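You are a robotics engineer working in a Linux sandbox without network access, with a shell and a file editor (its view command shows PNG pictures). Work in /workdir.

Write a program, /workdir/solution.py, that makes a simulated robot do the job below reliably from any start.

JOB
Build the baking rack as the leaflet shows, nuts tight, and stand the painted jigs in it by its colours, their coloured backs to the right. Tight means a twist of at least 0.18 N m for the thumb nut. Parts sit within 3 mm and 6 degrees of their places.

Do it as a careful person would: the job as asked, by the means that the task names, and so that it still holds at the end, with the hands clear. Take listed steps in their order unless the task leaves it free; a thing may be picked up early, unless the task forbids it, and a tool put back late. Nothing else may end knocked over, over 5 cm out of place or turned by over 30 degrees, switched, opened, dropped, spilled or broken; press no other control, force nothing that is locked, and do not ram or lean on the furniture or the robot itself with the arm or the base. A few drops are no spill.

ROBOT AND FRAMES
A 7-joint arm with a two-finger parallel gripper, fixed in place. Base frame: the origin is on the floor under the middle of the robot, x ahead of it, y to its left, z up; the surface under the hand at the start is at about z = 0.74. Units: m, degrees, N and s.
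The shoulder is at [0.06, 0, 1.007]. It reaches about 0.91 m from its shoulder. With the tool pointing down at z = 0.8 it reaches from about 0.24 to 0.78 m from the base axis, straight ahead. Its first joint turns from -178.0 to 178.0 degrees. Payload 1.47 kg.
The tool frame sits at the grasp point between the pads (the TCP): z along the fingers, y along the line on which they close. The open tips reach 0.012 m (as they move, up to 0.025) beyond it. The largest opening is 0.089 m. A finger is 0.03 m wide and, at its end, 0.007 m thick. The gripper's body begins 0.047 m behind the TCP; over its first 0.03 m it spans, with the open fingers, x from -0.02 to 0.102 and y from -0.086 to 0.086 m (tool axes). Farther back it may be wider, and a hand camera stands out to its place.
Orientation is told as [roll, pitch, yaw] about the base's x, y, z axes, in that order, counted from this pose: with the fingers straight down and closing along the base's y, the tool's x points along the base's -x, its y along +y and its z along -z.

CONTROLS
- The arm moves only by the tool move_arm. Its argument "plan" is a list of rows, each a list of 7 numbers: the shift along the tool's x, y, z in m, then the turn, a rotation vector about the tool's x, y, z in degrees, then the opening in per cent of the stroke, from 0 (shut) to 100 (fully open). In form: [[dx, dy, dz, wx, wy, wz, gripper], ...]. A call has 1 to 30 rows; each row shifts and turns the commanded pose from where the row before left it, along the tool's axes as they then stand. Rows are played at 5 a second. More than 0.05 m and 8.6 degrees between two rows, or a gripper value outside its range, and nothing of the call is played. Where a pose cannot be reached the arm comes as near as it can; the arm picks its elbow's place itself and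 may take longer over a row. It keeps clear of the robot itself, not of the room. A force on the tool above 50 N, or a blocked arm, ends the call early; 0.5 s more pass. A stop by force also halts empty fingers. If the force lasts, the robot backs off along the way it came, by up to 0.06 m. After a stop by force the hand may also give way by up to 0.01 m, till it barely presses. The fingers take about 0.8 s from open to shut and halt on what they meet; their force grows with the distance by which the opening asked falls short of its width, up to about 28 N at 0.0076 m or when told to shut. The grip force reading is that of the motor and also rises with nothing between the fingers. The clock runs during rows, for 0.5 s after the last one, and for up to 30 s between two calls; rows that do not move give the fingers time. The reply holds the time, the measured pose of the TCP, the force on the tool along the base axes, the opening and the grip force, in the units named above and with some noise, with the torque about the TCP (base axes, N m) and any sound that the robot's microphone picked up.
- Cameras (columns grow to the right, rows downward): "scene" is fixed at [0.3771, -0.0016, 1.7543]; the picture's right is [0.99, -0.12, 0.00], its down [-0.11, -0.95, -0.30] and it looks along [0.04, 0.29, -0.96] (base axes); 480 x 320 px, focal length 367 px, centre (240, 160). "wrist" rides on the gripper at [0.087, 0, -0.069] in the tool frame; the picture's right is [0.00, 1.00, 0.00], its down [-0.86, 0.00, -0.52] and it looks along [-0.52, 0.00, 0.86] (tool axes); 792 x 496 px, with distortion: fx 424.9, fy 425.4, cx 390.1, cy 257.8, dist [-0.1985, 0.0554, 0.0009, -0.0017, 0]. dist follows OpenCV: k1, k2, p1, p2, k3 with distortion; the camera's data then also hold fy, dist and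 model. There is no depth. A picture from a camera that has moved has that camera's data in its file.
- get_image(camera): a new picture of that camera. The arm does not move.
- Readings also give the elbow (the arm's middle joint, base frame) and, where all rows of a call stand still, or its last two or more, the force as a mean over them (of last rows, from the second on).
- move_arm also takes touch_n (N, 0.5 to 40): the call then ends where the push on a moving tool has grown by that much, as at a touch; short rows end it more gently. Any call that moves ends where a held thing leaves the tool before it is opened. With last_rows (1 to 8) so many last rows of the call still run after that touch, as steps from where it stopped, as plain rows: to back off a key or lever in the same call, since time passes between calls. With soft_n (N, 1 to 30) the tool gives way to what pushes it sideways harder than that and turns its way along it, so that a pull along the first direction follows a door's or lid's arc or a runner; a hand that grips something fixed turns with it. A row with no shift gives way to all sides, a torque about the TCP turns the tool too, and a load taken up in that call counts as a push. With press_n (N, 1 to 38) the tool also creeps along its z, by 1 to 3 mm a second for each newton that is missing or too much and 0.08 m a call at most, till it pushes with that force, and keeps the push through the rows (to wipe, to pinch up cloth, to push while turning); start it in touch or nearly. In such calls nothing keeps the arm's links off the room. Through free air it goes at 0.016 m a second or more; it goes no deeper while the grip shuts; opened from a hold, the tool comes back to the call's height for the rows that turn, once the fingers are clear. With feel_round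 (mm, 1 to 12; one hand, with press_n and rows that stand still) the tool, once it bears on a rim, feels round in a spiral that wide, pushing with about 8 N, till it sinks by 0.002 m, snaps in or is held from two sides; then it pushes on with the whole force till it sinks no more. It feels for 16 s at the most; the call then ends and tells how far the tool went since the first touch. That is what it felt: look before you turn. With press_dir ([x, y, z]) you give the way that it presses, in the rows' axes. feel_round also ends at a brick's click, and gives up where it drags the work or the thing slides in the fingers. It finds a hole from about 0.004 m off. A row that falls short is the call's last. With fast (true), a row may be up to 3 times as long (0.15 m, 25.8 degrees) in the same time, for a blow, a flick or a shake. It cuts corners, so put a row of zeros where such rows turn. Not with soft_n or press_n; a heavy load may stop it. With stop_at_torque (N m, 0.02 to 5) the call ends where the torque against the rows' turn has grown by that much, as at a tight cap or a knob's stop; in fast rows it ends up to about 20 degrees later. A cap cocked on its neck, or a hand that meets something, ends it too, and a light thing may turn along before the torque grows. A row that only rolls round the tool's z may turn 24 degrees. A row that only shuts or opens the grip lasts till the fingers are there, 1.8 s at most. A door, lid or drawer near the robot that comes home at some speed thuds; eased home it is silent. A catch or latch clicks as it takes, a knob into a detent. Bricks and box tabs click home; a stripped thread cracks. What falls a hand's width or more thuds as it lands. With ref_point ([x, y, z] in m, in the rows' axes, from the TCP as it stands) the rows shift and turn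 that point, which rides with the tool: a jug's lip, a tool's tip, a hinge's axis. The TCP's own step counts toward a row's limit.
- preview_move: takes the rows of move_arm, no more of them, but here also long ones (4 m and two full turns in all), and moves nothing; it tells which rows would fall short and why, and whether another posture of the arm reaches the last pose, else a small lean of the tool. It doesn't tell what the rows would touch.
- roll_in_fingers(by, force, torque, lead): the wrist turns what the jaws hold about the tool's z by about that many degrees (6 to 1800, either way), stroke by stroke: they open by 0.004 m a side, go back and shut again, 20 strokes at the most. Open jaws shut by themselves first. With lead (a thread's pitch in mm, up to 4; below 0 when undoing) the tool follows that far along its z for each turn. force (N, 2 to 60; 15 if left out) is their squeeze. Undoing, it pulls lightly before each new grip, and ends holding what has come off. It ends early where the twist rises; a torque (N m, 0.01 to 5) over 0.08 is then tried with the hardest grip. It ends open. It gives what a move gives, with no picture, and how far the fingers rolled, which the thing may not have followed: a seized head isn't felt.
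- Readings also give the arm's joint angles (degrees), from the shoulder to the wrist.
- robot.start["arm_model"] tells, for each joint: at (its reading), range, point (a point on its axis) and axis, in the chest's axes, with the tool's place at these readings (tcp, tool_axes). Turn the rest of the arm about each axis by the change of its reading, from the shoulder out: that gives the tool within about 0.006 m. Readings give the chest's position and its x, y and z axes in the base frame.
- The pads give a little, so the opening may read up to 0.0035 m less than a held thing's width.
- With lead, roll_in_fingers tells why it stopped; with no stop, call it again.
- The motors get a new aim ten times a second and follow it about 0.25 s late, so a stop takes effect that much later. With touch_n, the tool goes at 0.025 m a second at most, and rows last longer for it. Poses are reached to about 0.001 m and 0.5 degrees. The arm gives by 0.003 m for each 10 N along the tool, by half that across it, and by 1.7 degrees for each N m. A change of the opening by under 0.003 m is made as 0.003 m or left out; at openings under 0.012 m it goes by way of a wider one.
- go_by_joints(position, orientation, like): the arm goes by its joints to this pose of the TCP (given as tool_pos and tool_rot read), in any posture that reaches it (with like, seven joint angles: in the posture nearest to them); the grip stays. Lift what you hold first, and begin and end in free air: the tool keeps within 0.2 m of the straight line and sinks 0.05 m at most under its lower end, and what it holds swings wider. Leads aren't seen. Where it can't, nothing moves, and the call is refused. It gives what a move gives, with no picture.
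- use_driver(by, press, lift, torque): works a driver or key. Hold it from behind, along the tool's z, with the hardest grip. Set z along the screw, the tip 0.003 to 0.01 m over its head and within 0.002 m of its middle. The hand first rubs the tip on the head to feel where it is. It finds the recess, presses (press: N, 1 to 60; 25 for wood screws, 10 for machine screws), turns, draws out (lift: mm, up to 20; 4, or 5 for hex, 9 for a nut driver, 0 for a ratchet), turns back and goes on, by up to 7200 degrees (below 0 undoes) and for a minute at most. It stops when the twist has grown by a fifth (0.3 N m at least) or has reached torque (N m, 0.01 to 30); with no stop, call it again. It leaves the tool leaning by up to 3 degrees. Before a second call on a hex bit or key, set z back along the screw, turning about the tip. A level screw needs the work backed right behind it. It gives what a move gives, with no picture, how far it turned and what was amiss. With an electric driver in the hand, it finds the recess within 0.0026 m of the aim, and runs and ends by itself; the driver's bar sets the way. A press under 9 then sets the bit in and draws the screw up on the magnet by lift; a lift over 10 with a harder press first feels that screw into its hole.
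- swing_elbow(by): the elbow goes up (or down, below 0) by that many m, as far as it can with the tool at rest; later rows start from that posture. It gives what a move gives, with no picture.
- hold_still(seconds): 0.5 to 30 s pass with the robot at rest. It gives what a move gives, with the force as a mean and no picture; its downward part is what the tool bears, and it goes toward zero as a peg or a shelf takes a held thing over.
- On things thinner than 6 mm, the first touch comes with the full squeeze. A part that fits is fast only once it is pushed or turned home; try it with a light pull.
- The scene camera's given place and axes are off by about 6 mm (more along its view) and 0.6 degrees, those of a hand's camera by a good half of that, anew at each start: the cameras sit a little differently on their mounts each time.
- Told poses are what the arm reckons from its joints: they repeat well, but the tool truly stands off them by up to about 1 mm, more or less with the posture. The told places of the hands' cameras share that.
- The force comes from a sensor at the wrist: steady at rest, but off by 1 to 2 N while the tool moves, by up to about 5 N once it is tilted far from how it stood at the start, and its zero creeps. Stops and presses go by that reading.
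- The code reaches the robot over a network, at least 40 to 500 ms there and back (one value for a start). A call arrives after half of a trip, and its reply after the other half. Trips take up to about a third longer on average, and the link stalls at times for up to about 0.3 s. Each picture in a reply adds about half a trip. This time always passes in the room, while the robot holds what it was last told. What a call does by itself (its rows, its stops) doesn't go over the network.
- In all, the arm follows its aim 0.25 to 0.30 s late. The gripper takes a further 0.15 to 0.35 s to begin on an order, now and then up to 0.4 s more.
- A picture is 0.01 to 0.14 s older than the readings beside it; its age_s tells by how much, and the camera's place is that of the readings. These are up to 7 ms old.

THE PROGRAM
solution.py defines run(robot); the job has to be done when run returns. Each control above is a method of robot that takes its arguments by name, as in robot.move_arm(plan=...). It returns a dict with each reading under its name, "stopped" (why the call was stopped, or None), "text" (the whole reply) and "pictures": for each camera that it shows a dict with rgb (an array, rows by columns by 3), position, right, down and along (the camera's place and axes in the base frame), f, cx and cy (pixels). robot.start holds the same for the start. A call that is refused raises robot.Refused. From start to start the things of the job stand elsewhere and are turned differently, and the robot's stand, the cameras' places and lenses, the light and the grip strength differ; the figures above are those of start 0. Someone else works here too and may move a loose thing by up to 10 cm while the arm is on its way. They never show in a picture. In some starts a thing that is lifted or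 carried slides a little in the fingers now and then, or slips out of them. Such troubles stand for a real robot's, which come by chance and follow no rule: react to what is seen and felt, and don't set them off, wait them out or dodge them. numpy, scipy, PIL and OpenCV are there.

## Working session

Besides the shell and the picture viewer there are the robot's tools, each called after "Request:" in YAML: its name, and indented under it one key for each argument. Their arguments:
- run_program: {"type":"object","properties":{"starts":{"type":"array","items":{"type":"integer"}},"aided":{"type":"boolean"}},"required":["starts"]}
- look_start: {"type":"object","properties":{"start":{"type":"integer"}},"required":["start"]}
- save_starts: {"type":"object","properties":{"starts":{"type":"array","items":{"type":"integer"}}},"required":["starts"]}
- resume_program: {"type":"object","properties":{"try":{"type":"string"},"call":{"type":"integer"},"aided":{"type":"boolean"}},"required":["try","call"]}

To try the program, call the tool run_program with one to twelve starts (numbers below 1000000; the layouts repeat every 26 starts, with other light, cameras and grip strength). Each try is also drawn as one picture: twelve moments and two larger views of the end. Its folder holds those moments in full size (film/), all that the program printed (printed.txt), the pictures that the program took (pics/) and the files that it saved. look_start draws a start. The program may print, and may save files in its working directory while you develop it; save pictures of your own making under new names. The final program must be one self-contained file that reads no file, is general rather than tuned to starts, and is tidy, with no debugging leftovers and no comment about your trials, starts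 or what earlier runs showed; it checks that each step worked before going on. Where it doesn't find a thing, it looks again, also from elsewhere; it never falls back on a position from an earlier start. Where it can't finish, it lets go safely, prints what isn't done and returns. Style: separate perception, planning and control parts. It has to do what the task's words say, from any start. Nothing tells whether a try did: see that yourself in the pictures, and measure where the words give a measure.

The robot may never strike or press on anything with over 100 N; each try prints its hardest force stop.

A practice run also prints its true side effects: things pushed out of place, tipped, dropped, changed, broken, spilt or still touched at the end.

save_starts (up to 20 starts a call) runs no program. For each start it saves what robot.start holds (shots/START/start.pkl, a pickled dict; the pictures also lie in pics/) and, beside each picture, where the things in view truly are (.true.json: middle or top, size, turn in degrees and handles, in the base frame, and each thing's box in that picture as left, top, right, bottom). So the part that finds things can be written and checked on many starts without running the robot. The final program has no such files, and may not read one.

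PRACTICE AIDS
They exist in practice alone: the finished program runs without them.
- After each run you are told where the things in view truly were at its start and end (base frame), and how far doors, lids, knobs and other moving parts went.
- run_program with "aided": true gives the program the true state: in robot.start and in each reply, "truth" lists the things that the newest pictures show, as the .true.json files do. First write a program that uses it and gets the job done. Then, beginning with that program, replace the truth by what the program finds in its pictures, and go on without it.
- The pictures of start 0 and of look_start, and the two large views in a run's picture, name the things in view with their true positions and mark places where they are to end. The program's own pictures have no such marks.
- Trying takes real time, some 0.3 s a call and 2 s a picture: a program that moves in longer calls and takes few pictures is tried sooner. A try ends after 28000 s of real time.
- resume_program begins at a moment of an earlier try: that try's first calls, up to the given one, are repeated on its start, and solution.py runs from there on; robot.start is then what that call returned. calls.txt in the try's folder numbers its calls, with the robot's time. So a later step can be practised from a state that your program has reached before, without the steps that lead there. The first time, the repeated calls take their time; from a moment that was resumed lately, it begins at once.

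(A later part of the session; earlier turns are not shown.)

Request:
run_program:
  starts: [132,136,138,141,145,21,24,142,149,153,155,137]
  aided: true

```text
start 132: the program ran to its end; ended at 246 s after 110 calls; force stops 0; side effects: none; picture: runs/024_start132/film.png
truly, at the start (base frame, m): baking stand middle [0.517, 0.271, 0.779], turned -43.0 degrees; slotted bar middle [0.4, 0.172, 0.754], turned -42.0 degrees; short spacer middle [0.689, 0.217, 0.747], turned 138.0 degrees; short spacer middle [0.629, 0.158, 0.764], turned 24.0 degrees; slotted bar middle [0.433, 0.221, 0.754], turned -44.0 degrees; long spacer middle [0.776, 0.17, 0.765], turned -14.0 degrees; long spacer middle [0.792, 0.13, 0.765], turned -83.0 degrees; blue bait fish jig middle [0.371, 0.415, 0.784], turned -45.0 degrees; bronze bait fish jig middle [0.275, 0.381, 0.784], turned -45.0 degrees; pink bait fish jig middle [0.449, 0.428, 0.745], turned -3.0 degrees; bronze bait fish jig middle [0.308, 0.413, 0.784], turned -45.0 degrees; blue bait fish jig middle [0.223, 0.279, 0.745], turned 22.0 degrees; bronze bait fish jig middle [0.428, 0.502, 0.745], turned 11.0 degrees; green bait fish jig middle [0.339, 0.382, 0.784], turned -45.0 degrees; pink bait fish jig middle [0.185, 0.324, 0.745], turned 179.0 degrees; green bait fish jig middle [0.322, 0.473, 0.745], turned 152.0 degrees
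truly, at the end (base frame, m): baking stand middle [0.517, 0.271, 0.779], turned -43.0 degrees; slotted bar middle [0.524, 0.279, 0.762], turned -49.0 degrees; short spacer middle [0.689, 0.217, 0.747], turned 138.0 degrees; short spacer middle [0.629, 0.158, 0.764], turned 24.0 degrees; slotted bar middle [0.404, 0.128, 0.754], turned -44.0 degrees; long spacer middle [0.776, 0.17, 0.765], turned -14.0 degrees; long spacer middle [0.792, 0.13, 0.765], turned -83.0 degrees; blue bait fish jig middle [0.371, 0.415, 0.785], turned -45.0 degrees; bronze bait fish jig middle [0.275, 0.381, 0.785], turned -45.0 degrees; pink bait fish jig middle [0.449, 0.428, 0.745], turned -3.0 degrees; bronze bait fish jig middle [0.308, 0.413, 0.785], turned -45.0 degrees; blue bait fish jig middle [0.223, 0.279, 0.745], turned 22.0 degrees; bronze bait fish jig middle [0.428, 0.502, 0.745], turned 11.0 degrees; green bait fish jig middle [0.339, 0.382, 0.785], turned -45.0 degrees; pink bait fish jig middle [0.185, 0.324, 0.745], turned 179.0 degrees; green bait fish jig middle [0.322, 0.473, 0.745], turned 152.0 degrees
TIME
cpu 62 pics 38 undone 20

start 136: the program ran to its end; ended at 243 s after 120 calls; force stops 0; side effects: none; picture: runs/024_start136/film.png
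truly, at the start (base frame, m): baking stand middle [0.592, 0.316, 0.779], turned 137.0 degrees; slotted bar middle [0.443, 0.154, 0.754], turned -63.0 degrees; short spacer middle [0.769, 0.233, 0.752], turned -20.0 degrees; short spacer middle [0.523, 0.238, 0.752], turned -124.0 degrees; slotted bar middle [0.505, 0.195, 0.754], turned -45.0 degrees; long spacer middle [0.722, 0.095, 0.777], turned 139.0 degrees; long spacer middle [0.663, 0.171, 0.765], turned -33.0 degrees; blue bait fish jig middle [0.442, 0.415, 0.785], turned -45.0 degrees; bronze bait fish jig middle [0.346, 0.381, 0.784], turned -45.0 degrees; pink bait fish jig middle [0.548, 0.459, 0.754], turned 13.0 degrees; bronze bait fish jig middle [0.379, 0.413, 0.784], turned -45.0 degrees; blue bait fish jig middle [0.345, 0.317, 0.785], turned -45.0 degrees; bronze bait fish jig middle [0.515, 0.576, 0.745], turned -63.0 degrees; green bait fish jig middle [0.41, 0.382, 0.785], turned -45.0 degrees; pink bait fish jig middle [0.274, 0.365, 0.745], turned 160.0 degrees; green bait fish jig middle [0.411, 0.446, 0.784], turned -45.0 degrees
truly, at the end (base frame, m): baking stand middle [0.592, 0.316, 0.779], turned 137.0 degrees; slotted bar middle [0.595, 0.319, 0.762], turned -42.0 degrees; short spacer middle [0.769, 0.233, 0.752], turned -20.0 degrees; short spacer middle [0.525, 0.244, 0.752], turned -121.0 degrees; slotted bar middle [0.503, 0.193, 0.754], turned -45.0 degrees; long spacer middle [0.722, 0.095, 0.777], turned 139.0 degrees; long spacer middle [0.663, 0.171, 0.765], turned -33.0 degrees; blue bait fish jig middle [0.442, 0.415, 0.785], turned -45.0 degrees; bronze bait fish jig middle [0.346, 0.381, 0.785], turned -45.0 degrees; pink bait fish jig middle [0.548, 0.459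, 0.754], turned 13.0 degrees; bronze bait fish jig middle [0.379, 0.413, 0.785], turned -45.0 degrees; blue bait fish jig middle [0.345, 0.317, 0.785], turned -45.0 degrees; bronze bait fish jig middle [0.515, 0.576, 0.745], turned -63.0 degrees; green bait fish jig middle [0.41, 0.382, 0.785], turned -45.0 degrees; pink bait fish jig middle [0.274, 0.365, 0.745], turned 160.0 degrees; green bait fish jig middle [0.411, 0.446, 0.785], turned -45.0 degrees
TIME
cpu 58 pics 39 undone 20

start 138: the program ran to its end; ended at 273 s after 120 calls; force stops 0; side effects: none; picture: runs/024_start138/film.png
truly, at the start (base frame, m): baking stand middle [0.661, 0.286, 0.779], turned -45.0 degrees; slotted bar middle [0.552, 0.159, 0.754], turned -46.0 degrees; short spacer middle [0.532, 0.092, 0.752], turned -48.0 degrees; short spacer middle [0.911, 0.19, 0.752], turned 82.0 degrees; slotted bar middle [0.593, 0.194, 0.754], turned -42.0 degrees; long spacer middle [0.772, 0.308, 0.765], turned -70.0 degrees; long spacer middle [0.874, 0.061, 0.765], turned -34.0 degrees; blue bait fish jig middle [0.513, 0.415, 0.784], turned -45.0 degrees; bronze bait fish jig middle [0.417, 0.381, 0.784], turned -45.0 degrees; pink bait fish jig middle [0.587, 0.448, 0.745], turned 37.0 degrees; bronze bait fish jig middle [0.43, 0.445, 0.745], turned -59.0 degrees; blue bait fish jig middle [0.367, 0.27, 0.745], turned -133.0 degrees; bronze bait fish jig middle [0.483, 0.529, 0.745], turned 127.0 degrees; green bait fish jig middle [0.48, 0.382, 0.784], turned -45.0 degrees; pink bait fish jig middle [0.347, 0.398, 0.745], turned 71.0 degrees; green bait fish jig middle [0.482, 0.446, 0.784], turned -45.0 degrees
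truly, at the end (base frame, m): baking stand middle [0.661, 0.286, 0.779], turned -45.0 degrees; slotted bar middle [0.661, 0.287, 0.762], turned -46.0 degrees; short spacer middle [0.532, 0.092, 0.752], turned -48.0 degrees; short spacer middle [0.911, 0.19, 0.752], turned 82.0 degrees; slotted bar middle [0.593, 0.195, 0.754], turned -43.0 degrees; long spacer middle [0.772, 0.308, 0.765], turned -70.0 degrees; long spacer middle [0.874, 0.061, 0.765], turned -34.0 degrees; blue bait fish jig middle [0.513, 0.415, 0.784], turned -45.0 degrees; bronze bait fish jig middle [0.417, 0.381, 0.784], turned -45.0 degrees; pink bait fish jig middle [0.587, 0.448, 0.745], turned 37.0 degrees; bronze bait fish jig middle [0.43, 0.445, 0.745], turned -59.0 degrees; bronze bait fish jig middle [0.483, 0.529, 0.745], turned 127.0 degrees; green bait fish jig middle [0.48, 0.382, 0.784], turned -45.0 degrees; pink bait fish jig middle [0.347, 0.398, 0.745], turned 71.0 degrees; green bait fish jig middle [0.482, 0.446, 0.784], turned -45.0 degrees; bronze bait fish jig middle [0.448, 0.35, 0.784], turned -45.0 degrees
TIME
cpu 59 pics 39 undone 20

start 141: the program ran to its end; ended at 255 s after 117 calls; force stops 0; side effects: none; picture: runs/024_start141/film.png
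truly, at the start (base frame, m): baking stand middle [0.571, 0.399, 0.779], turned -43.0 degrees; slotted bar middle [0.424, 0.276, 0.754], turned -41.0 degrees; short spacer middle [0.753, 0.129, 0.752], turned 87.0 degrees; short spacer middle [0.544, 0.182, 0.752], turned 59.0 degrees; slotted bar middle [0.47, 0.301, 0.754], turned -45.0 degrees; long spacer middle [0.588, 0.038, 0.765], turned -110.0 degrees; long spacer middle [0.47, 0.163, 0.765], turned -130.0 degrees; blue bait fish jig middle [0.407, 0.521, 0.784], turned -45.0 degrees; bronze bait fish jig middle [0.288, 0.518, 0.745], turned 127.0 degrees; pink bait fish jig middle [0.472, 0.574, 0.745], turned 52.0 degrees; bronze bait fish jig middle [0.343, 0.519, 0.784], turned -45.0 degrees; blue bait fish jig middle [0.256, 0.377, 0.745], turned 58.0 degrees; bronze bait fish jig middle [0.358, 0.604, 0.745], turned 135.0 degrees; green bait fish jig middle [0.374, 0.488, 0.784], turned -45.0 degrees; pink bait fish jig middle [0.225, 0.41, 0.745], turned -114.0 degrees; green bait fish jig middle [0.332, 0.561, 0.745], turned -65.0 degrees
truly, at the end (base frame, m): baking stand middle [0.571, 0.399, 0.779], turned -43.0 degrees; slotted bar middle [0.419, 0.271, 0.754], turned -41.0 degrees; short spacer middle [0.753, 0.129, 0.752], turned 87.0 degrees; short spacer middle [0.544, 0.182, 0.752], turned 59.0 degrees; slotted bar middle [0.575, 0.403, 0.762], turned -43.0 degrees; long spacer middle [0.588, 0.038, 0.765], turned -110.0 degrees; long spacer middle [0.47, 0.163, 0.765], turned -130.0 degrees; blue bait fish jig middle [0.407, 0.521, 0.784], turned -45.0 degrees; bronze bait fish jig middle [0.288, 0.518, 0.745], turned 127.0 degrees; pink bait fish jig middle [0.472, 0.574, 0.745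], turned 52.0 degrees; bronze bait fish jig middle [0.343, 0.519, 0.784], turned -45.0 degrees; blue bait fish jig middle [0.256, 0.377, 0.745], turned 58.0 degrees; bronze bait fish jig middle [0.358, 0.604, 0.745], turned 135.0 degrees; green bait fish jig middle [0.374, 0.488, 0.784], turned -45.0 degrees; pink bait fish jig middle [0.225, 0.41, 0.745], turned -114.0 degrees; green bait fish jig middle [0.332, 0.561, 0.745], turned -65.0 degrees
TIME
cpu 60 pics 39 undone 20

start 145: the program ran to its end; ended at 241 s after 118 calls; force stops 0; side effects: none; picture: runs/024_start145/film.png
truly, at the start (base frame, m): baking stand middle [0.476, 0.329, 0.779], turned -44.0 degrees; slotted bar middle [0.309, 0.192, 0.754], turned -46.0 degrees; short spacer middle [0.394, 0.066, 0.752], turned -151.0 degrees; short spacer middle [0.516, -0.006, 0.752], turned 135.0 degrees; slotted bar middle [0.407, 0.233, 0.754], turned -51.0 degrees; long spacer middle [0.445, 0.013, 0.765], turned 59.0 degrees; long spacer middle [0.461, 0.083, 0.765], turned 102.0 degrees; blue bait fish jig middle [0.336, 0.45, 0.784], turned -45.0 degrees; bronze bait fish jig middle [0.209, 0.436, 0.745], turned -55.0 degrees; pink bait fish jig middle [0.377, 0.534, 0.745], turned 58.0 degrees; bronze bait fish jig middle [0.237, 0.449, 0.747], turned -33.0 degrees; bronze bait fish jig middle [0.338, 0.514, 0.784], turned -45.0 degrees; green bait fish jig middle [0.304, 0.418, 0.784], turned -45.0 degrees; pink bait fish jig middle [0.157, 0.305, 0.745], turned 95.0 degrees; green bait fish jig middle [0.273, 0.507, 0.745], turned -53.0 degrees; bronze bait fish jig middle [0.271, 0.385, 0.784], turned -45.0 degrees
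truly, at the end (base frame, m): baking stand middle [0.476, 0.329, 0.779], turned -44.0 degrees; slotted bar middle [0.483, 0.337, 0.762], turned -39.0 degrees; short spacer middle [0.394, 0.066, 0.752], turned -151.0 degrees; short spacer middle [0.516, -0.006, 0.752], turned 135.0 degrees; slotted bar middle [0.402, 0.228, 0.754], turned -51.0 degrees; long spacer middle [0.445, 0.013, 0.765], turned 59.0 degrees; long spacer middle [0.461, 0.083, 0.765], turned 102.0 degrees; blue bait fish jig middle [0.336, 0.45, 0.785], turned -45.0 degrees; bronze bait fish jig middle [0.209, 0.436, 0.745], turned -54.0 degrees; pink bait fish jig middle [0.377, 0.534, 0.745], turned 58.0 degrees; bronze bait fish jig middle [0.237, 0.449, 0.747], turned -33.0 degrees; blue bait fish jig middle [0.289, 0.324, 0.745], turned -31.0 degrees; bronze bait fish jig middle [0.338, 0.514, 0.785], turned -45.0 degrees; green bait fish jig middle [0.304, 0.418, 0.785], turned -45.0 degrees; pink bait fish jig middle [0.157, 0.305, 0.745], turned 95.0 degrees; green bait fish jig middle [0.273, 0.507, 0.745], turned -53.0 degrees
TIME
cpu 64 pics 39 undone 20

start 21: the program ran to its end; ended at 230 s after 109 calls; force stops 0; side effects: none; picture: runs/024_start21/film.png
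truly, at the start (base frame, m): baking stand middle [0.484, 0.322, 0.779], turned -45.0 degrees; slotted bar middle [0.354, 0.191, 0.754], turned -45.0 degrees; short spacer middle [0.622, 0.023, 0.752], turned 111.0 degrees; short spacer middle [0.636, 0.257, 0.752], turned 80.0 degrees; slotted bar middle [0.272, 0.191, 0.754], turned 132.0 degrees; long spacer middle [0.535, 0.398, 0.765], turned -20.0 degrees; long spacer middle [0.71, 0.211, 0.765], turned -158.0 degrees; blue bait fish jig middle [0.336, 0.45, 0.784], turned -45.0 degrees; bronze bait fish jig middle [0.223, 0.472, 0.745], turned 73.0 degrees; pink bait fish jig middle [0.396, 0.501, 0.745], turned -150.0 degrees; bronze bait fish jig middle [0.272, 0.449, 0.784], turned -45.0 degrees; blue bait fish jig middle [0.178, 0.308, 0.745], turned 13.0 degrees; bronze bait fish jig middle [0.358, 0.588, 0.745], turned -139.0 degrees; green bait fish jig middle [0.304, 0.418, 0.784], turned -45.0 degrees; pink bait fish jig middle [0.176, 0.4, 0.745], turned -179.0 degrees; green bait fish jig middle [0.27, 0.516, 0.745], turned 165.0 degrees
truly, at the end (base frame, m): baking stand middle [0.484, 0.322, 0.779], turned -45.0 degrees; slotted bar middle [0.484, 0.321, 0.762], turned -45.0 degrees; short spacer middle [0.622, 0.023, 0.752], turned 111.0 degrees; short spacer middle [0.636, 0.257, 0.752], turned 80.0 degrees; slotted bar middle [0.275, 0.193, 0.754], turned 132.0 degrees; long spacer middle [0.535, 0.398, 0.765], turned -20.0 degrees; long spacer middle [0.71, 0.211, 0.765], turned -158.0 degrees; blue bait fish jig middle [0.336, 0.45, 0.785], turned -45.0 degrees; bronze bait fish jig middle [0.223, 0.472, 0.745], turned 73.0 degrees; pink bait fish jig middle [0.396, 0.501, 0.745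], turned -150.0 degrees; bronze bait fish jig middle [0.272, 0.449, 0.785], turned -45.0 degrees; blue bait fish jig middle [0.178, 0.308, 0.745], turned 13.0 degrees; bronze bait fish jig middle [0.358, 0.588, 0.745], turned -139.0 degrees; green bait fish jig middle [0.304, 0.418, 0.785], turned -45.0 degrees; pink bait fish jig middle [0.176, 0.4, 0.745], turned -179.0 degrees; green bait fish jig middle [0.27, 0.516, 0.745], turned 165.0 degrees
TIME
cpu 55 pics 38 undone 20

start 24: the program ran to its end; ended at 537 s after 222 calls; force stops 0; side effects: none; picture: runs/024_start24/film.png
truly, at the start (base frame, m): baking stand middle [0.597, 0.42, 0.779], turned -45.0 degrees; slotted bar middle [0.443, 0.269, 0.754], turned -37.0 degrees; short spacer middle [0.45, 0.443, 0.752], turned -10.0 degrees; short spacer middle [0.537, 0.146, 0.752], turned -2.0 degrees; slotted bar middle [0.496, 0.329, 0.754], turned -46.0 degrees; long spacer middle [0.6, 0.54, 0.765], turned 16.0 degrees; long spacer middle [0.712, 0.134, 0.765], turned -49.0 degrees; blue bait fish jig middle [0.442, 0.556, 0.784], turned -45.0 degrees; bronze bait fish jig middle [0.346, 0.522, 0.784], turned -45.0 degrees; pink bait fish jig middle [0.503, 0.612, 0.745], turned -137.0 degrees; bronze bait fish jig middle [0.379, 0.555, 0.784], turned -45.0 degrees; blue bait fish jig middle [0.331, 0.418, 0.745], turned 51.0 degrees; bronze bait fish jig middle [0.449, 0.706, 0.745], turned 30.0 degrees; green bait fish jig middle [0.41, 0.524, 0.784], turned -45.0 degrees; pink bait fish jig middle [0.261, 0.455, 0.745], turned -134.0 degrees; green bait fish jig middle [0.382, 0.645, 0.745], turned 80.0 degrees
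truly, at the end (base frame, m): baking stand middle [0.597, 0.42, 0.779], turned -45.0 degrees; slotted bar middle [0.599, 0.424, 0.762], turned -44.0 degrees; short spacer middle [0.45, 0.443, 0.752], turned -10.0 degrees; short spacer middle [0.537, 0.146, 0.752], turned -2.0 degrees; slotted bar middle [0.404, 0.348, 0.749], turned 12.0 degrees; long spacer middle [0.6, 0.54, 0.765], turned 16.0 degrees; long spacer middle [0.712, 0.134, 0.765], turned -49.0 degrees; blue bait fish jig middle [0.442, 0.556, 0.784], turned -45.0 degrees; bronze bait fish jig middle [0.346, 0.522, 0.784], turned -45.0 degrees; pink bait fish jig middle [0.503, 0.612, 0.745], turned -137.0 degrees; bronze bait fish jig middle [0.379, 0.555, 0.784], turned -45.0 degrees; blue bait fish jig middle [0.331, 0.418, 0.745], turned 51.0 degrees; bronze bait fish jig middle [0.449, 0.706, 0.745], turned 30.0 degrees; green bait fish jig middle [0.41, 0.524, 0.784], turned -45.0 degrees; pink bait fish jig middle [0.261, 0.456, 0.745], turned -133.0 degrees; green bait fish jig middle [0.382, 0.645, 0.745], turned 80.0 degrees
TIME
cpu 107 pics 64 undone 20

start 142: the program ran to its end; ended at 241 s after 118 calls; force stops 0; side effects: none; picture: runs/024_start142/film.png
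truly, at the start (base frame, m): baking stand middle [0.547, 0.309, 0.779], turned -45.0 degrees; slotted bar middle [0.391, 0.153, 0.754], turned -40.0 degrees; short spacer middle [0.579, 0.418, 0.752], turned 50.0 degrees; short spacer middle [0.792, 0.196, 0.747], turned -46.0 degrees; slotted bar middle [0.463, 0.25, 0.754], turned -49.0 degrees; long spacer middle [0.723, 0.272, 0.765], turned 34.0 degrees; long spacer middle [0.482, 0.161, 0.765], turned -5.0 degrees; blue bait fish jig middle [0.452, 0.426, 0.745], turned -29.0 degrees; bronze bait fish jig middle [0.311, 0.416, 0.784], turned -45.0 degrees; pink bait fish jig middle [0.498, 0.491, 0.745], turned -116.0 degrees; bronze bait fish jig middle [0.303, 0.478, 0.746], turned 104.0 degrees; blue bait fish jig middle [0.262, 0.306, 0.745], turned -179.0 degrees; bronze bait fish jig middle [0.491, 0.554, 0.746], turned -6.0 degrees; green bait fish jig middle [0.374, 0.418, 0.784], turned -45.0 degrees; pink bait fish jig middle [0.233, 0.407, 0.745], turned 11.0 degrees; green bait fish jig middle [0.347, 0.506, 0.745], turned -67.0 degrees
truly, at the end (base frame, m): baking stand middle [0.547, 0.309, 0.779], turned -45.0 degrees; slotted bar middle [0.386, 0.147, 0.754], turned -40.0 degrees; short spacer middle [0.579, 0.418, 0.752], turned 50.0 degrees; short spacer middle [0.792, 0.196, 0.747], turned -46.0 degrees; slotted bar middle [0.546, 0.31, 0.762], turned -45.0 degrees; long spacer middle [0.723, 0.272, 0.765], turned 34.0 degrees; long spacer middle [0.482, 0.161, 0.765], turned -5.0 degrees; blue bait fish jig middle [0.452, 0.426, 0.745], turned -29.0 degrees; bronze bait fish jig middle [0.311, 0.416, 0.784], turned -45.0 degrees; pink bait fish jig middle [0.498, 0.491, 0.745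], turned -116.0 degrees; bronze bait fish jig middle [0.303, 0.478, 0.746], turned 104.0 degrees; blue bait fish jig middle [0.262, 0.306, 0.745], turned -179.0 degrees; bronze bait fish jig middle [0.491, 0.554, 0.746], turned -6.0 degrees; green bait fish jig middle [0.374, 0.418, 0.784], turned -45.0 degrees; pink bait fish jig middle [0.233, 0.407, 0.745], turned 11.0 degrees; green bait fish jig middle [0.347, 0.506, 0.745], turned -67.0 degrees
TIME
cpu 64 pics 39 undone 20

start 149: the program ran to its end; ended at 301 s after 129 calls; force stops 0; side effects: none; picture: runs/024_start149/film.png
truly, at the start (base frame, m): baking stand middle [0.619, 0.372, 0.779], turned -42.0 degrees; slotted bar middle [0.424, 0.194, 0.754], turned 146.0 degrees; short spacer middle [0.815, 0.177, 0.752], turned -48.0 degrees; short spacer middle [0.699, 0.226, 0.764], turned 103.0 degrees; slotted bar middle [0.49, 0.247, 0.754], turned -42.0 degrees; long spacer middle [0.772, 0.302, 0.747], turned -47.0 degrees; long spacer middle [0.563, 0.095, 0.747], turned 136.0 degrees; blue bait fish jig middle [0.442, 0.486, 0.785], turned -45.0 degrees; bronze bait fish jig middle [0.347, 0.453, 0.784], turned -45.0 degrees; pink bait fish jig middle [0.518, 0.544, 0.745], turned -172.0 degrees; bronze bait fish jig middle [0.337, 0.515, 0.745], turned 158.0 degrees; blue bait fish jig middle [0.383, 0.364, 0.745], turned 134.0 degrees; bronze bait fish jig middle [0.489, 0.622, 0.745], turned 130.0 degrees; green bait fish jig middle [0.472, 0.427, 0.745], turned 18.0 degrees; pink bait fish jig middle [0.208, 0.365, 0.743], turned -51.0 degrees; green bait fish jig middle [0.411, 0.517, 0.785], turned -45.0 degrees
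truly, at the end (base frame, m): baking stand middle [0.619, 0.372, 0.779], turned -42.0 degrees; slotted bar middle [0.422, 0.191, 0.754], turned 147.0 degrees; short spacer middle [0.815, 0.177, 0.752], turned -48.0 degrees; short spacer middle [0.699, 0.226, 0.764], turned 103.0 degrees; slotted bar middle [0.621, 0.375, 0.762], turned -41.0 degrees; long spacer middle [0.772, 0.302, 0.747], turned -47.0 degrees; long spacer middle [0.563, 0.095, 0.747], turned 136.0 degrees; blue bait fish jig middle [0.442, 0.486, 0.785], turned -45.0 degrees; bronze bait fish jig middle [0.347, 0.453, 0.784], turned -45.0 degrees; pink bait fish jig middle [0.518, 0.544, 0.745], turned -172.0 degrees; bronze bait fish jig middle [0.337, 0.515, 0.745], turned 158.0 degrees; blue bait fish jig middle [0.383, 0.364, 0.745], turned 134.0 degrees; bronze bait fish jig middle [0.489, 0.622, 0.745], turned 130.0 degrees; green bait fish jig middle [0.472, 0.427, 0.745], turned 18.0 degrees; green bait fish jig middle [0.411, 0.517, 0.785], turned -45.0 degrees; bronze bait fish jig middle [0.377, 0.42, 0.785], turned -45.0 degrees
TIME
cpu 62 pics 43 undone 20

start 153: the program ran to its end; ended at 470 s after 200 calls; force stops 0; side effects: none; picture: runs/024_start153/film.png
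truly, at the start (base frame, m): baking stand middle [0.59, 0.357, 0.779], turned -45.0 degrees; slotted bar middle [0.447, 0.244, 0.754], turned -42.0 degrees; short spacer middle [0.622, 0.197, 0.752], turned 165.0 degrees; short spacer middle [0.722, 0.199, 0.764], turned -162.0 degrees; slotted bar middle [0.505, 0.266, 0.754], turned -45.0 degrees; long spacer middle [0.68, 0.248, 0.751], turned -131.0 degrees; long spacer middle [0.746, 0.269, 0.777], turned 4.0 degrees; blue bait fish jig middle [0.442, 0.486, 0.784], turned -45.0 degrees; bronze bait fish jig middle [0.308, 0.488, 0.745], turned 171.0 degrees; pink bait fish jig middle [0.548, 0.53, 0.745], turned -136.0 degrees; bronze bait fish jig middle [0.353, 0.536, 0.745], turned 160.0 degrees; blue bait fish jig middle [0.345, 0.388, 0.784], turned -45.0 degrees; bronze bait fish jig middle [0.43, 0.637, 0.743], turned 105.0 degrees; green bait fish jig middle [0.41, 0.453, 0.784], turned -45.0 degrees; pink bait fish jig middle [0.309, 0.369, 0.745], turned 55.0 degrees; green bait fish jig middle [0.411, 0.517, 0.784], turned -45.0 degrees
truly, at the end (base frame, m): baking stand middle [0.59, 0.357, 0.779], turned -45.0 degrees; slotted bar middle [0.455, 0.182, 0.749], turned -30.0 degrees; short spacer middle [0.622, 0.197, 0.752], turned 165.0 degrees; short spacer middle [0.722, 0.199, 0.764], turned -162.0 degrees; slotted bar middle [0.549, 0.234, 0.754], turned -56.0 degrees; long spacer middle [0.68, 0.248, 0.751], turned -131.0 degrees; long spacer middle [0.746, 0.269, 0.777], turned 4.0 degrees; blue bait fish jig middle [0.442, 0.486, 0.785], turned -45.0 degrees; bronze bait fish jig middle [0.308, 0.488, 0.745], turned 171.0 degrees; pink bait fish jig middle [0.548, 0.53, 0.745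], turned -136.0 degrees; bronze bait fish jig middle [0.353, 0.536, 0.745], turned 160.0 degrees; blue bait fish jig middle [0.345, 0.388, 0.785], turned -45.0 degrees; bronze bait fish jig middle [0.43, 0.637, 0.743], turned 105.0 degrees; green bait fish jig middle [0.41, 0.453, 0.785], turned -45.0 degrees; pink bait fish jig middle [0.309, 0.369, 0.745], turned 55.0 degrees; green bait fish jig middle [0.411, 0.517, 0.785], turned -45.0 degrees
TIME
cpu 89 pics 70 undone 20

start 155: the program ran to its end; ended at 411 s after 184 calls; force stops 1, the hardest at 50 N; side effects: none; picture: runs/024_start155/film.png
truly, at the start (base frame, m): baking stand middle [0.538, 0.37, 0.779], turned -53.0 degrees; slotted bar middle [0.391, 0.229, 0.754], turned -46.0 degrees; short spacer middle [0.402, 0.16, 0.752], turned 155.0 degrees; short spacer middle [0.484, 0.267, 0.752], turned 18.0 degrees; slotted bar middle [0.442, 0.253, 0.754], turned -44.0 degrees; long spacer middle [0.554, 0.063, 0.765], turned -109.0 degrees; long spacer middle [0.578, 0.035, 0.765], turned -59.0 degrees; blue bait fish jig middle [0.372, 0.486, 0.784], turned -45.0 degrees; bronze bait fish jig middle [0.195, 0.463, 0.745], turned -162.0 degrees; pink bait fish jig middle [0.404, 0.518, 0.784], turned -45.0 degrees; bronze bait fish jig middle [0.308, 0.484, 0.784], turned -45.0 degrees; bronze bait fish jig middle [0.333, 0.565, 0.745], turned -34.0 degrees; green bait fish jig middle [0.339, 0.453, 0.784], turned -45.0 degrees; green bait fish jig middle [0.34, 0.517, 0.784], turned -45.0 degrees; bronze bait fish jig middle [0.306, 0.42, 0.784], turned -45.0 degrees; thumb nut middle [0.443, 0.081, 0.747], turned -170.0 degrees
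truly, at the end (base frame, m): baking stand middle [0.538, 0.37, 0.779], turned -53.0 degrees; slotted bar middle [0.394, 0.233, 0.754], turned -45.0 degrees; short spacer middle [0.393, 0.152, 0.752], turned 165.0 degrees; short spacer middle [0.484, 0.267, 0.752], turned 18.0 degrees; slotted bar middle [0.536, 0.367, 0.762], turned 126.0 degrees; long spacer middle [0.554, 0.063, 0.765], turned -109.0 degrees; long spacer middle [0.578, 0.035, 0.765], turned -59.0 degrees; blue bait fish jig middle [0.372, 0.486, 0.784], turned -45.0 degrees; pink bait fish jig middle [0.404, 0.518, 0.784], turned -45.0 degrees; bronze bait fish jig middle [0.308, 0.484, 0.784], turned -45.0 degrees; blue bait fish jig middle [0.243, 0.277, 0.745], turned 75.0 degrees; bronze bait fish jig middle [0.333, 0.565, 0.745], turned -34.0 degrees; green bait fish jig middle [0.339, 0.453, 0.784], turned -45.0 degrees; pink bait fish jig middle [0.18, 0.357, 0.745], turned -106.0 degrees; green bait fish jig middle [0.34, 0.517, 0.784], turned -45.0 degrees; bronze bait fish jig middle [0.306, 0.42, 0.784], turned -45.0 degrees
TIME
cpu 79 pics 54 undone 20

start 137: the program ran to its end; ended at 289 s after 118 calls; force stops 0; side effects: none; picture: runs/024_start137/film.png
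truly, at the start (base frame, m): baking stand middle [0.626, 0.392, 0.779], turned -45.0 degrees; slotted bar middle [0.443, 0.25, 0.754], turned -47.0 degrees; short spacer middle [0.696, 0.445, 0.752], turned 165.0 degrees; short spacer middle [0.862, 0.22, 0.752], turned 113.0 degrees; slotted bar middle [0.492, 0.301, 0.754], turned -37.0 degrees; long spacer middle [0.643, 0.1, 0.765], turned 31.0 degrees; long spacer middle [0.793, 0.252, 0.777], turned 42.0 degrees; blue bait fish jig middle [0.478, 0.521, 0.784], turned -45.0 degrees; bronze bait fish jig middle [0.333, 0.522, 0.745], turned 89.0 degrees; pink bait fish jig middle [0.51, 0.553, 0.784], turned -45.0 degrees; bronze bait fish jig middle [0.414, 0.519, 0.784], turned -45.0 degrees; blue bait fish jig middle [0.331, 0.352, 0.745], turned -43.0 degrees; bronze bait fish jig middle [0.491, 0.651, 0.745], turned -37.0 degrees; green bait fish jig middle [0.445, 0.488, 0.784], turned -45.0 degrees; pink bait fish jig middle [0.307, 0.443, 0.745], turned 1.0 degrees; green bait fish jig middle [0.403, 0.553, 0.745], turned -25.0 degrees
truly, at the end (base frame, m): baking stand middle [0.626, 0.392, 0.779], turned -45.0 degrees; slotted bar middle [0.627, 0.394, 0.762], turned -46.0 degrees; short spacer middle [0.696, 0.445, 0.752], turned 165.0 degrees; short spacer middle [0.862, 0.22, 0.752], turned 113.0 degrees; slotted bar middle [0.49, 0.298, 0.754], turned -36.0 degrees; long spacer middle [0.643, 0.1, 0.765], turned 31.0 degrees; long spacer middle [0.793, 0.252, 0.777], turned 42.0 degrees; blue bait fish jig middle [0.478, 0.521, 0.785], turned -45.0 degrees; bronze bait fish jig middle [0.333, 0.522, 0.745], turned 89.0 degrees; pink bait fish jig middle [0.51, 0.553, 0.785], turned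 -45.0 degrees; bronze bait fish jig middle [0.414, 0.519, 0.785], turned -45.0 degrees; blue bait fish jig middle [0.331, 0.352, 0.745], turned -43.0 degrees; bronze bait fish jig middle [0.491, 0.651, 0.745], turned -37.0 degrees; green bait fish jig middle [0.445, 0.488, 0.785], turned -45.0 degrees; pink bait fish jig middle [0.307, 0.443, 0.745], turned 1.0 degrees; green bait fish jig middle [0.403, 0.553, 0.745], turned -25.0 degrees
TIME
cpu 59 pics 39 undone 20
```

```bash
cd /workdir; for s in 132 136 24 153 155; do echo == $s; awk '/SURVEY/{f=1} f' runs/024_start$s/trace.txt | cut -c1-230; done
```

```text
== 132
  66  37 SURVEY [1.9, -3.0, 0.2] [-0.09 -0.11 -0.11] table 739.6 missing 0 [('stand', 0.8), ('holder', 0.67), ('bar', 0.94), ('bar', 0.93), ('peg board', 0.45), ('other board', 0.43), ('leaflet', 0.61), ('leaflet', -0.06)]
  66  37 PLAN bar@[-17.7, -152.9, -0.0] up1.00 q0.94 T1>1/0.0 ((0, 1), 0) pad[0.0, 12.0] open9
  93  38     see [18] stand q0.84
 101  40     see [19] stand q0.75
 108  40   grip w17.9 f28
 112  40     hold 20 [0.0, 0.0, 0.0] [0.0, 0.0, 0.0] q0.28
 112  40     see [20] stand q0.83
 120  41     hold 21 [0.1, -0.0, -0.1] [0.0, -0.1, -0.1] q0.41
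 120  41     see [21] stand q0.96
 124  41     lower short 1.2 [0.4, -1.1, -2.7] seat
 124  41   seat True [0.0, -0.6, 0.1] [0.4, -1.1, -2.7]
 136  43     see [22, 23] stand q0.79
 140  44     see [24] stand q0.74 ~bar[0.5, -0.5, 1.6]q0.80
 148  46     see [25] stand q0.49
 156  46   grip w17.9 f28
 174  53     see [26, 28] stand q0.70 -bar +bar[-0.1, 13.8, 8.3]q0.59 ~bar[-2.9, -2.2, -0.0]q0.97
 174  53 TOPPLED [([0.527, 0.281, 0.762], -49.0, 0), ([0.43, 0.219, 0.754], -44.0, 0)]
 174  53 PLAN None
 186  53     see [29] stand q0.75 ~bar[0.9, -0.8, 2.1]q0.67
 193  54     see [30] stand q0.76 ~bar[-0.6, 0.6, -2.3]q0.52
 199  54   grip w17.9 f28
 219  59     see [31, 33] stand q0.75 ~bar[-2.4, -2.0, -0.7]q0.62
 219  59 TOPPLED [([0.524, 0.279, 0.762], -49.0, 0), ([0.43, 0.219, 0.754], -44.0, 0)]
 219  59 PLAN None
 228  59     see [34] stand q0.78
 236  60     see [35] stand q0.59
 236  60   !! approach Stale 
 245  62     see [36, 37] stand q0.77 ~bar[-26.9, -91.2, -0.3]q0.97
 245  62 PLAN None
 245  62 END
== 136
  66  38 SURVEY [2.8, -0.1, -1.0] [-0.48  0.09  0.11] table 739.1 missing 0 [('stand', 0.71), ('holder', 0.64), ('bar', 0.96), ('bar', 0.92), ('peg board', 0.54), ('other board', 0.51), ('leaflet', 0.6)]
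  66  38 PLAN bar@[-2.6, 220.5, 0.1] up1.00 q0.92 T1>1/0.1 ((0, 1), 0) pad[0.0, 12.0] open9
  92  39     see [18] stand q0.87
 100  41     see [19] stand q0.89
 107  41   grip w18.0 f28
 111  42     hold 20 [0.0, 0.0, 0.0] [0.0, 0.0, 0.0] q0.12
 111  42     see [20] stand q0.72
 119  42     hold 21 [0.0, 0.0, 0.0] [0.0, 0.0, 0.0] q0.27
 119  42     see [21] stand q0.90
 122  42     lower short 3.5 [-0.1, -0.1, -2.4] seat
 122  42   seat True [0.2, -0.9, 2.3] [-0.1, -0.1, -2.4]
 132  44     see [22, 23] stand q0.72 ~bar[-0.5, -0.1, -2.7]q0.64
 136  45     see [24] stand q0.65
 144  46     see [25] stand q0.70
 150  46   grip w18.0 f28
 168  49     see [26, 28] stand q0.68 ~bar[-0.9, -2.0, -0.0]q0.97 ~short spacer[1.8, 6.3, -0.0]q0.98
 168  49 TOPPLED [([0.593, 0.316, 0.762], -43.0, 0), ([0.504, 0.193, 0.754], -45.0, 0)]
 168  49 PLAN None
 174  49     see [29] stand q0.77 ~bar[0.4, -0.7, 2.1]q0.84
 181  50     see [30] stand q0.94 ~bar[-0.2, 0.5, -2.1]q0.57
 187  50   grip w18.0 f28
 207  53     see [31, 33] stand q0.77 ~bar[2.1, 3.1, 0.1]q0.64
 207  53 TOPPLED [([0.595, 0.319, 0.762], -42.0, 0), ([0.504, 0.193, 0.754], -45.0, 0)]
 207  53 PLAN None
 211  54     see [34] stand q0.56
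 219  55     see [35] stand q0.50
 225  55   grip w18.0 f28
 243  57     see [36, 38] stand q0.67 ~bar[-1.5, -0.5, 0.0]q0.96
 243  57 TOPPLED [([0.595, 0.319, 0.762], -42.0, 0), ([0.503, 0.193, 0.754], -45.0, 0)]
 243  57 PLAN None
 243  58 END
== 24
  78  41 SURVEY [-3.2, 1.7, 2.7] [-0.07  0.23  0.07] table 739.7 missing 0 [('stand', 0.81), ('holder', 0.76), ('bar', 0.94), ('bar', 0.95), ('peg board', 0.48), ('other board', 0.36), ('leaflet', 0.58), ('leaflet', 0.47)]
  78  41 PLAN bar@[-1.8, -216.5, 0.2] up1.00 q0.94 T1>1/0.1 ((0, 1), 0) pad[0.0, 12.0] open9
 109  42     see [18] stand q0.74
 118  43     see [19] stand q0.76
 125  43   grip w17.9 f23
 129  44     hold 20 [0.0, 0.0, 0.0] [0.0, 0.0, 0.0] q0.08
 129  44     see [20] stand q0.75
 139  44     hold 21 [0.0, 0.0, 0.0] [0.0, 0.0, 0.0] q0.15
 139  45     see [21] stand q0.88 ~bar[-1.0, -0.7, 0.0]q0.69
 144  45   seat True [0.3, 0.2, 0.4] [-0.9, -0.5, 0.3]
 158  47     see [22, 23] stand q0.83 ~bar[0.3, 0.8, 2.0]q0.74
 165  48     see [24] stand q0.75
 173  49     see [25] stand q0.76
 181  49   grip w17.9 f24
 201  52     see [26, 28] stand q0.79 ~bar[0.9, 1.4, 0.0]q0.98 ~nut[1.2, -1.3, -2.4]q0.73
 201  52 TOPPLED [([0.597, 0.421, 0.762], -45.0, 0), ([0.497, 0.33, 0.754], -45.0, 0)]
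 201  52 PLAN None
 208  52     see [29] stand q0.83 ~bar[0.1, -0.7, 2.5]q0.75
 216  53     see [30] stand q0.93
 222  53   grip w17.9 f23
 245  56     see [31, 33] stand q0.78 ~bar[1.9, 2.9, -2.1]q0.65 ~nut[0.7, -1.8, -1.6]q0.81
 245  56 TOPPLED [([0.599, 0.424, 0.762], -44.0, 0), ([0.497, 0.33, 0.754], -45.0, 0)]
 245  56 PLAN None
 253  57     see [34] stand q0.82
 262  58     see [35] stand q0.73
 269  58   grip w17.9 f24
 289  63     see [36, 38] stand q0.76 -bar +fallen bar[-6.9, -140.9, 0.2]q0.99
 289  63 TOPPLED [([0.599, 0.424, 0.762], -44.0, 0), ([0.493, 0.326, 0.749], -45.0, 90)]
 289  69 PLAN fallen bar@[-6.9, -140.9, 0.2] up1.00 q0.99 T1>1/0.3 ((0, 1), 0) pad[0.0, 8.0] open9
 306  70     see [39] stand q0.76
 314  70     see [40] stand q0.77
 320  70   grip w27.9 f24
 324  71     hold 41 [0.0, 0.0, 0.0] [0.0, 0.0, 0.0] q0.19
 324  71     see [41] stand q0.76
 334  71     hold 42 [-0.0, 0.2, -0.1] [0.1, 0.5, 0.1] q0.40
 334  71     see [42] stand q0.76 ~holder[1.2, 0.4, -0.0]q0.59
 338  71     lower short 1.3 [-0.3, -0.5, -2.0] seat
 338  71   seat True [0.6, -0.0, 0.2] [-0.3, -0.5, -2.0]
 351  73     see [43, 44] stand q0.79 ~blue jig[-1.3, 0.2, -0.5]q0.80
 351  73 BARS [([0.599, 0.424, 0.762], -44.0, 0), ([0.407, 0.341, 0.749], 15.0, 90)] [('bar', [598.4, 424.3, 747.2], 0.66), ('fallen bar', [406.2, 341.8, 740.0], 0.86)]
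 351  73 PLAN fallen bar@[-78.6, -190.7, 0.7] up1.00 q0.86 roll/0.3
 356  74     see [45] stand q0.79
 364  74     see [46] stand q0.79
 371  74   grip w10.0 f24
 399  79     see [47, 49] stand q0.71 +fallen bar[-82.6, -189.1, 0.6]q0.92
 399  79 BARS [([0.599, 0.424, 0.762], -44.0, 0), ([0.406, 0.345, 0.749], 13.0, 90)] [('bar', [598.1, 423.8, 747.9], 0.55), ('fallen bar', [404.6, 345.7, 739.8], 0.92)]
 399  80 PLAN fallen bar@[-82.6, -189.1, 0.6] up1.00 q0.92 roll/0.3
 408  80     see [50] stand q0.71
 416  81     see [51] stand q0.71
 423  81   grip w10.0 f24
 451  88     see [52, 54] stand q0.71 +fallen bar[-84.8, -188.6, 0.9]q0.87
 451  88 BARS [([0.599, 0.424, 0.762], -44.0, 0), ([0.404, 0.347, 0.749], 13.0, 90)] [('bar', [598.0, 423.8, 747.8], 0.54), ('fallen bar', [403.4, 347.5, 740.0], 0.87)]
 451  95 PLAN fallen bar@[-84.8, -188.6, 0.9] up1.00 q0.87 T1>1/0.1 ((0, 1), 0) pad[0.0, 8.0] open9
 468  95     see [55] stand q0.71
 476  97     see [56] stand q0.71 ~fallen bar[70.1, 16.5, 0.0]q0.77
 476  97   !! approach Stale 
 487 100     see [57, 58] stand q0.75 ~fallen bar[-70.2, -16.4, -0.0]q0.83
 487 100 BARS [([0.599, 0.424, 0.762], -44.0, 0), ([0.404, 0.347, 0.749], 13.0, 90)] [('bar', [598.2, 424.2, 747.2], 0.73), ('fallen bar', [403.6, 347.8, 740.0], 0.83)]
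 487 100 PLAN fallen bar@[-85.0, -188.6, 0.8] up1.00 q0.83 roll/0.3
 494 101     see [59] stand q0.75
 502 102     see [60] stand q0.75
 509 102   grip w10.0 f24
 537 107     see [61, 63] stand q0.72 +fallen bar[-85.8, -188.3, 0.7]q0.89
 537 107 BARS [([0.599, 0.424, 0.762], -44.0, 0), ([0.404, 0.348, 0.749], 12.0, 90)] [('bar', [597.7, 423.5, 747.8], 0.53), ('fallen bar', [403.0, 348.2, 739.9], 0.89)]
 537 107 END
== 153
  78  43 SURVEY [1.8, 3.4, -6.6] [0.14 0.   0.02] table 739.0 missing 0 [('stand', 0.82), ('holder', 0.71), ('bar', 0.96), ('bar', 0.95), ('peg board', 0.36), ('other board', 0.49), ('leaflet', 0.63), ('leaflet', 0.51)]
  78  43 PLAN bar@[4.2, -125.3, 0.1] up1.00 q0.95 T1>1/0.1 ((0, 1), 0) pad[0.0, 12.0] open9
 110  43     see [18] stand q0.70
 119  45     see [19] stand q0.84
 119  45   !! approach Stale 
 130  48     see [20, 21] stand q0.82 ~bar[23.5, -48.0, -0.3]q0.93
 130  48 PLAN bar@[55.1, -142.5, -0.1] up1.00 q0.93 T1>1/1.9 ((0, 1), 0) pad[0.0, 4.0] open9
 136  49     see [22] stand q0.77
 145  49     see [23] stand q0.85
 150  49     lower short 6.4 [0.0, -0.4, 0.7] grip
 150  49   !! grip Trouble the fingers met something beside the bar
 150  49 trouble the fingers met something beside the bar
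 163  52     see [24, 26] stand q0.80
 163  52 PLAN bar@[55.4, -142.4, -0.0] up1.00 q0.95 T1>1/2.1 ((0, -1), 0) pad[0.0, 4.0] open9
 166  52     see [27] stand q0.80
 174  53     see [28] stand q0.75 ~stand[1.4, 0.3, 0.0]q0.75
 179  53     lower short 6.6 [0.3, 0.2, 0.8] grip
 179  53   !! grip Trouble the fingers met something beside the bar
 179  53 trouble the fingers met something beside the bar
 192  55     see [29, 31] stand q0.80
 196  55     see [32] stand q0.67
 205  57     see [33] stand q0.83
 213  57   grip w18.0 f24
 234  63     see [34, 36] stand q0.79 -bar +fallen bar[-20.8, -203.0, 0.3]q0.98 ~bar[96.1, -13.3, 0.6]q0.96
 234  63 TOPPLED [([0.433, 0.228, 0.749], -43.0, 90), ([0.543, 0.23, 0.754], -57.0, 0)]
 234  66 PLAN None
 248  66     see [37] stand q0.72
 256  67     see [38] stand q0.84
 263  67   grip w18.0 f24
 283  70     see [39, 41] stand q0.80 ~bar[5.8, 3.4, -1.0]q0.94
 283  70 TOPPLED [([0.433, 0.228, 0.749], -43.0, 90), ([0.549, 0.234, 0.754], -56.0, 0)]
 283  73 PLAN fallen bar@[-20.8, -202.8, 0.3] up1.00 q0.97 T1>1/0.3 ((0, 1), 0) pad[0.0, 12.0] open9
 293  73     see [42] stand q0.70
 301  73     see [43] stand q0.80
 306  73     lower short 0.5 [-0.1, 0.2, 0.3] grip
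 308  73   grip w28.0 f24
 312  74     hold 44 [0.0, 0.0, 0.0] [0.0, 0.0, 0.0] q0.33
 312  74     see [44] stand q0.69
 321  74     hold 45 [7.0, 0.1, -0.3] [0.2, -0.1, 0.1] q0.81
 321  74     see [45] stand q0.69 ~bar[20.3, -30.1, 0.0]q0.59
 324  75     hold 46 [0.0, 0.0, 0.0] [0.0, 0.0, 0.0] q0.23
 324  75     see [46] stand q0.74
 333  75     hold 47 [0.0, 0.0, -0.0] [0.0, -0.1, -0.0] q0.78
 333  76     see [47] stand q0.74
 337  76     lower short 1.9 [0.1, 0.2, -2.3] seat
 337  76   seat True [0.6, 0.5, 0.7] [0.1, 0.2, -2.3]
 349  77     see [48, 49] stand q0.76 ~bar[-20.3, 29.5, 0.0]q0.96
 349  77 BARS [([0.455, 0.182, 0.749], -30.0, 90), ([0.549, 0.234, 0.754], -56.0, 0)] [('bar', [548.2, 233.2, 738.6], 0.96), ('fallen bar', [460.6, 177.9, 740.0], 0.76)]
 349  77 PLAN fallen bar@[35.0, -218.1, 1.1] up1.00 q0.76 roll/0.4
 354  78     see [50] stand q0.67
 362  78     see [51] stand q0.67
 365  78     lower short 9.1 [-0.4, -0.5, 1.7] grip
 365  78   !! grip Trouble the fingers met something beside the fallen bar
 365  78 trouble the fingers met something beside the fallen bar
 378  80     see [52, 54] stand q0.83
 378  80 BARS [([0.455, 0.182, 0.749], -30.0, 90), ([0.549, 0.234, 0.754], -56.0, 0)] [('bar', [548.7, 233.6, 738.6], 0.85), ('fallen bar', [460.7, 178.0, 740.0], 0.77)]
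 378  80 PLAN fallen bar@[34.5, -218.3, 1.0] up1.00 q0.77 roll/1.9
 384  80     see [55] stand q0.64
 392  81     see [56] stand q0.64
 395  81     lower short 9.0 [-0.2, 0.5, 0.8] grip
 395  81   !! grip Trouble the fingers met something beside the fallen bar
 395  81 trouble the fingers met something beside the fallen bar
 408  83     see [57, 59] stand q0.79
 408  83 BARS [([0.455, 0.182, 0.749], -30.0, 90), ([0.549, 0.234, 0.754], -56.0, 0)] [('bar', [548.8, 233.4, 738.6], 0.81), ('fallen bar', [460.6, 178.0, 739.9], 0.79)]
 408  83 PLAN fallen bar@[34.1, -218.4, 0.9] up1.00 q0.79 roll/3.4
 415  83     see [60] stand q0.68
 422  84     see [61] stand q0.68
 426  84     lower short 9.0 [-0.2, -0.1, 1.1] grip
 426  84   !! grip Trouble the fingers met something beside the fallen bar
 426  84 trouble the fingers met something beside the fallen bar
 439  85     see [62, 64] stand q0.81
 439  85 BARS [([0.455, 0.182, 0.749], -30.0, 90), ([0.549, 0.234, 0.754], -56.0, 0)] [('bar', [548.7, 233.6, 738.7], 0.85), ('fallen bar', [460.7, 178.1, 739.9], 0.79)]
 439  85 PLAN fallen bar@[34.2, -218.3, 0.9] up1.00 q0.79 roll/4.9
 445  86     see [65] stand q0.67
 453  86     see [66] stand q0.67
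 456  86     lower short 9.3 [0.0, -0.5, 1.6] grip
 456  86   !! grip Trouble the fingers met something beside the fallen bar
 456  86 trouble the fingers met something beside the fallen bar
 469  89     see [67, 69] stand q0.82 ~fallen bar[-6.0, 3.9, -0.1]q0.91
 469  89 BARS [([0.455, 0.182, 0.749], -30.0, 90), ([0.549, 0.234, 0.754], -56.0, 0)] [('bar', [548.5, 233.5, 738.7], 0.78), ('fallen bar', [454.5, 181.7, 739.8], 0.91)]
 469  89 END
== 155
  72  41 SURVEY [-1.1, -4.2, -2.7] [ 0.16 -0.13 -0.24] table 739.5 missing 0 [('stand', 0.83), ('holder', 0.7), ('bar', 0.95), ('bar', 0.96), ('peg board', 0.46), ('other board', 0.56), ('leaflet', 0.64), ('leaflet', -0.03)]
  72  41 PLAN bar@[36.8, -146.4, 0.4] up1.00 q0.95 T1>1/0.1 ((0, 1), 0) pad[0.0, 12.0] open9
 104  42     see [18] stand q0.69
 112  43     see [19] stand q0.78
 119  43   grip w18.0 f28
 123  44     hold 20 [0.0, 0.0, 0.0] [0.0, 0.0, 0.0] q0.16
 123  44     see [20] stand q0.69
 134  44     hold 21 [0.0, 0.0, 0.0] [0.0, 0.0, 0.0] q0.14
 134  44     see [21] stand q0.88
 138  44     lower short 3.7 [0.5, 0.2, -2.4] seat
 138  44   seat True [0.3, -0.5, 2.6] [0.5, 0.2, -2.4]
 149  47     see [22, 23] stand q0.81 ~bar[-0.0, 0.3, -1.9]q0.71
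 154  47     see [24] stand q0.51
 161  48     see [25] stand q0.87
 168  48   grip w18.0 f28
 186  50     see [26, 28] stand q0.53 ~bar[-2.6, -2.0, 0.0]q0.94
 186  50 TOPPLED [([0.388, 0.227, 0.754], -46.0, 0), ([0.538, 0.37, 0.762], 126.0, 0)]
 186  50 PLAN None
 191  51     see [29] stand q0.90 ~bar[0.8, 0.5, -1.4]q0.85
 198  52     see [30] stand q0.86
 205  52   grip w18.0 f28
 224  54     see [31, 33] stand q0.76 ~bar[-3.0, -2.2, 1.3]q0.72
 224  54 TOPPLED [([0.388, 0.227, 0.754], -46.0, 0), ([0.536, 0.367, 0.762], 126.0, 0)]
 224  54 PLAN None
 229  55     see [34] stand q0.49
 237  56     see [35] stand q0.85
 244  56   grip w18.0 f28
 262  61     see [36, 38] stand q0.52 -bar +fallen bar[27.9, -219.9, 0.4]q0.97 ~short spacer[-8.1, -8.1, -0.0]q0.88
 262  61 TOPPLED [([0.378, 0.216, 0.749], -45.0, 90), ([0.536, 0.367, 0.762], 126.0, 0)]
 262  61 PLAN fallen bar@[27.9, -219.9, 0.4] up1.00 q0.97 roll/0.6
 273  62     see [39] stand q0.59
 281  62     see [40] stand q0.59
 287  62   grip w10.0 f28
 291  62     stop move_arm stopped in row 14: the force on the tool passed its limit at 50 N (the readings are from after the stop); the commanded pose is now the measured one
 313  66     see [41, 43] stand q0.51 +fallen bar[27.2, -217.3, 0.7]q0.92
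 313  66 BARS [([0.38, 0.218, 0.749], -45.0, 90), ([0.536, 0.367, 0.762], 126.0, 0)] [('bar', [536.5, 367.1, 747.6], 0.34), ('fallen bar', [380.5, 218.6, 739.9], 0.92)]
 313  66 PLAN fallen bar@[27.2, -217.3, 0.7] up1.00 q0.92 roll/0.6
 322  67     see [44] stand q0.60
 330  67     see [45] stand q0.60
 335  67   grip w10.0 f28
 361  71     see [46, 48] stand q0.49 +fallen bar[26.8, -215.9, 0.4]q0.98
 361  71 BARS [([0.381, 0.219, 0.749], -46.0, 90), ([0.536, 0.367, 0.762], 126.0, 0)] [('bar', [536.1, 366.8, 747.6], 0.41), ('fallen bar', [381.6, 219.7, 739.6], 0.98)]
 361  71 PLAN fallen bar@[26.8, -215.9, 0.4] up1.00 q0.98 roll/0.6
 371  72     see [49] stand q0.57
 378  72     see [50] stand q0.57
 384  72   grip w10.0 f28
 411  79     see [51, 53] stand q0.54 +bar[23.7, -197.9, 0.4]q0.95
 411  79 BARS [([0.394, 0.233, 0.754], -45.0, 0), ([0.536, 0.367, 0.762], 126.0, 0)] [('bar', [535.8, 366.5, 747.9], 0.39), ('bar', [394.3, 232.8, 739.7], 0.95)]
 411  79 PLAN None
 411  79 END
```

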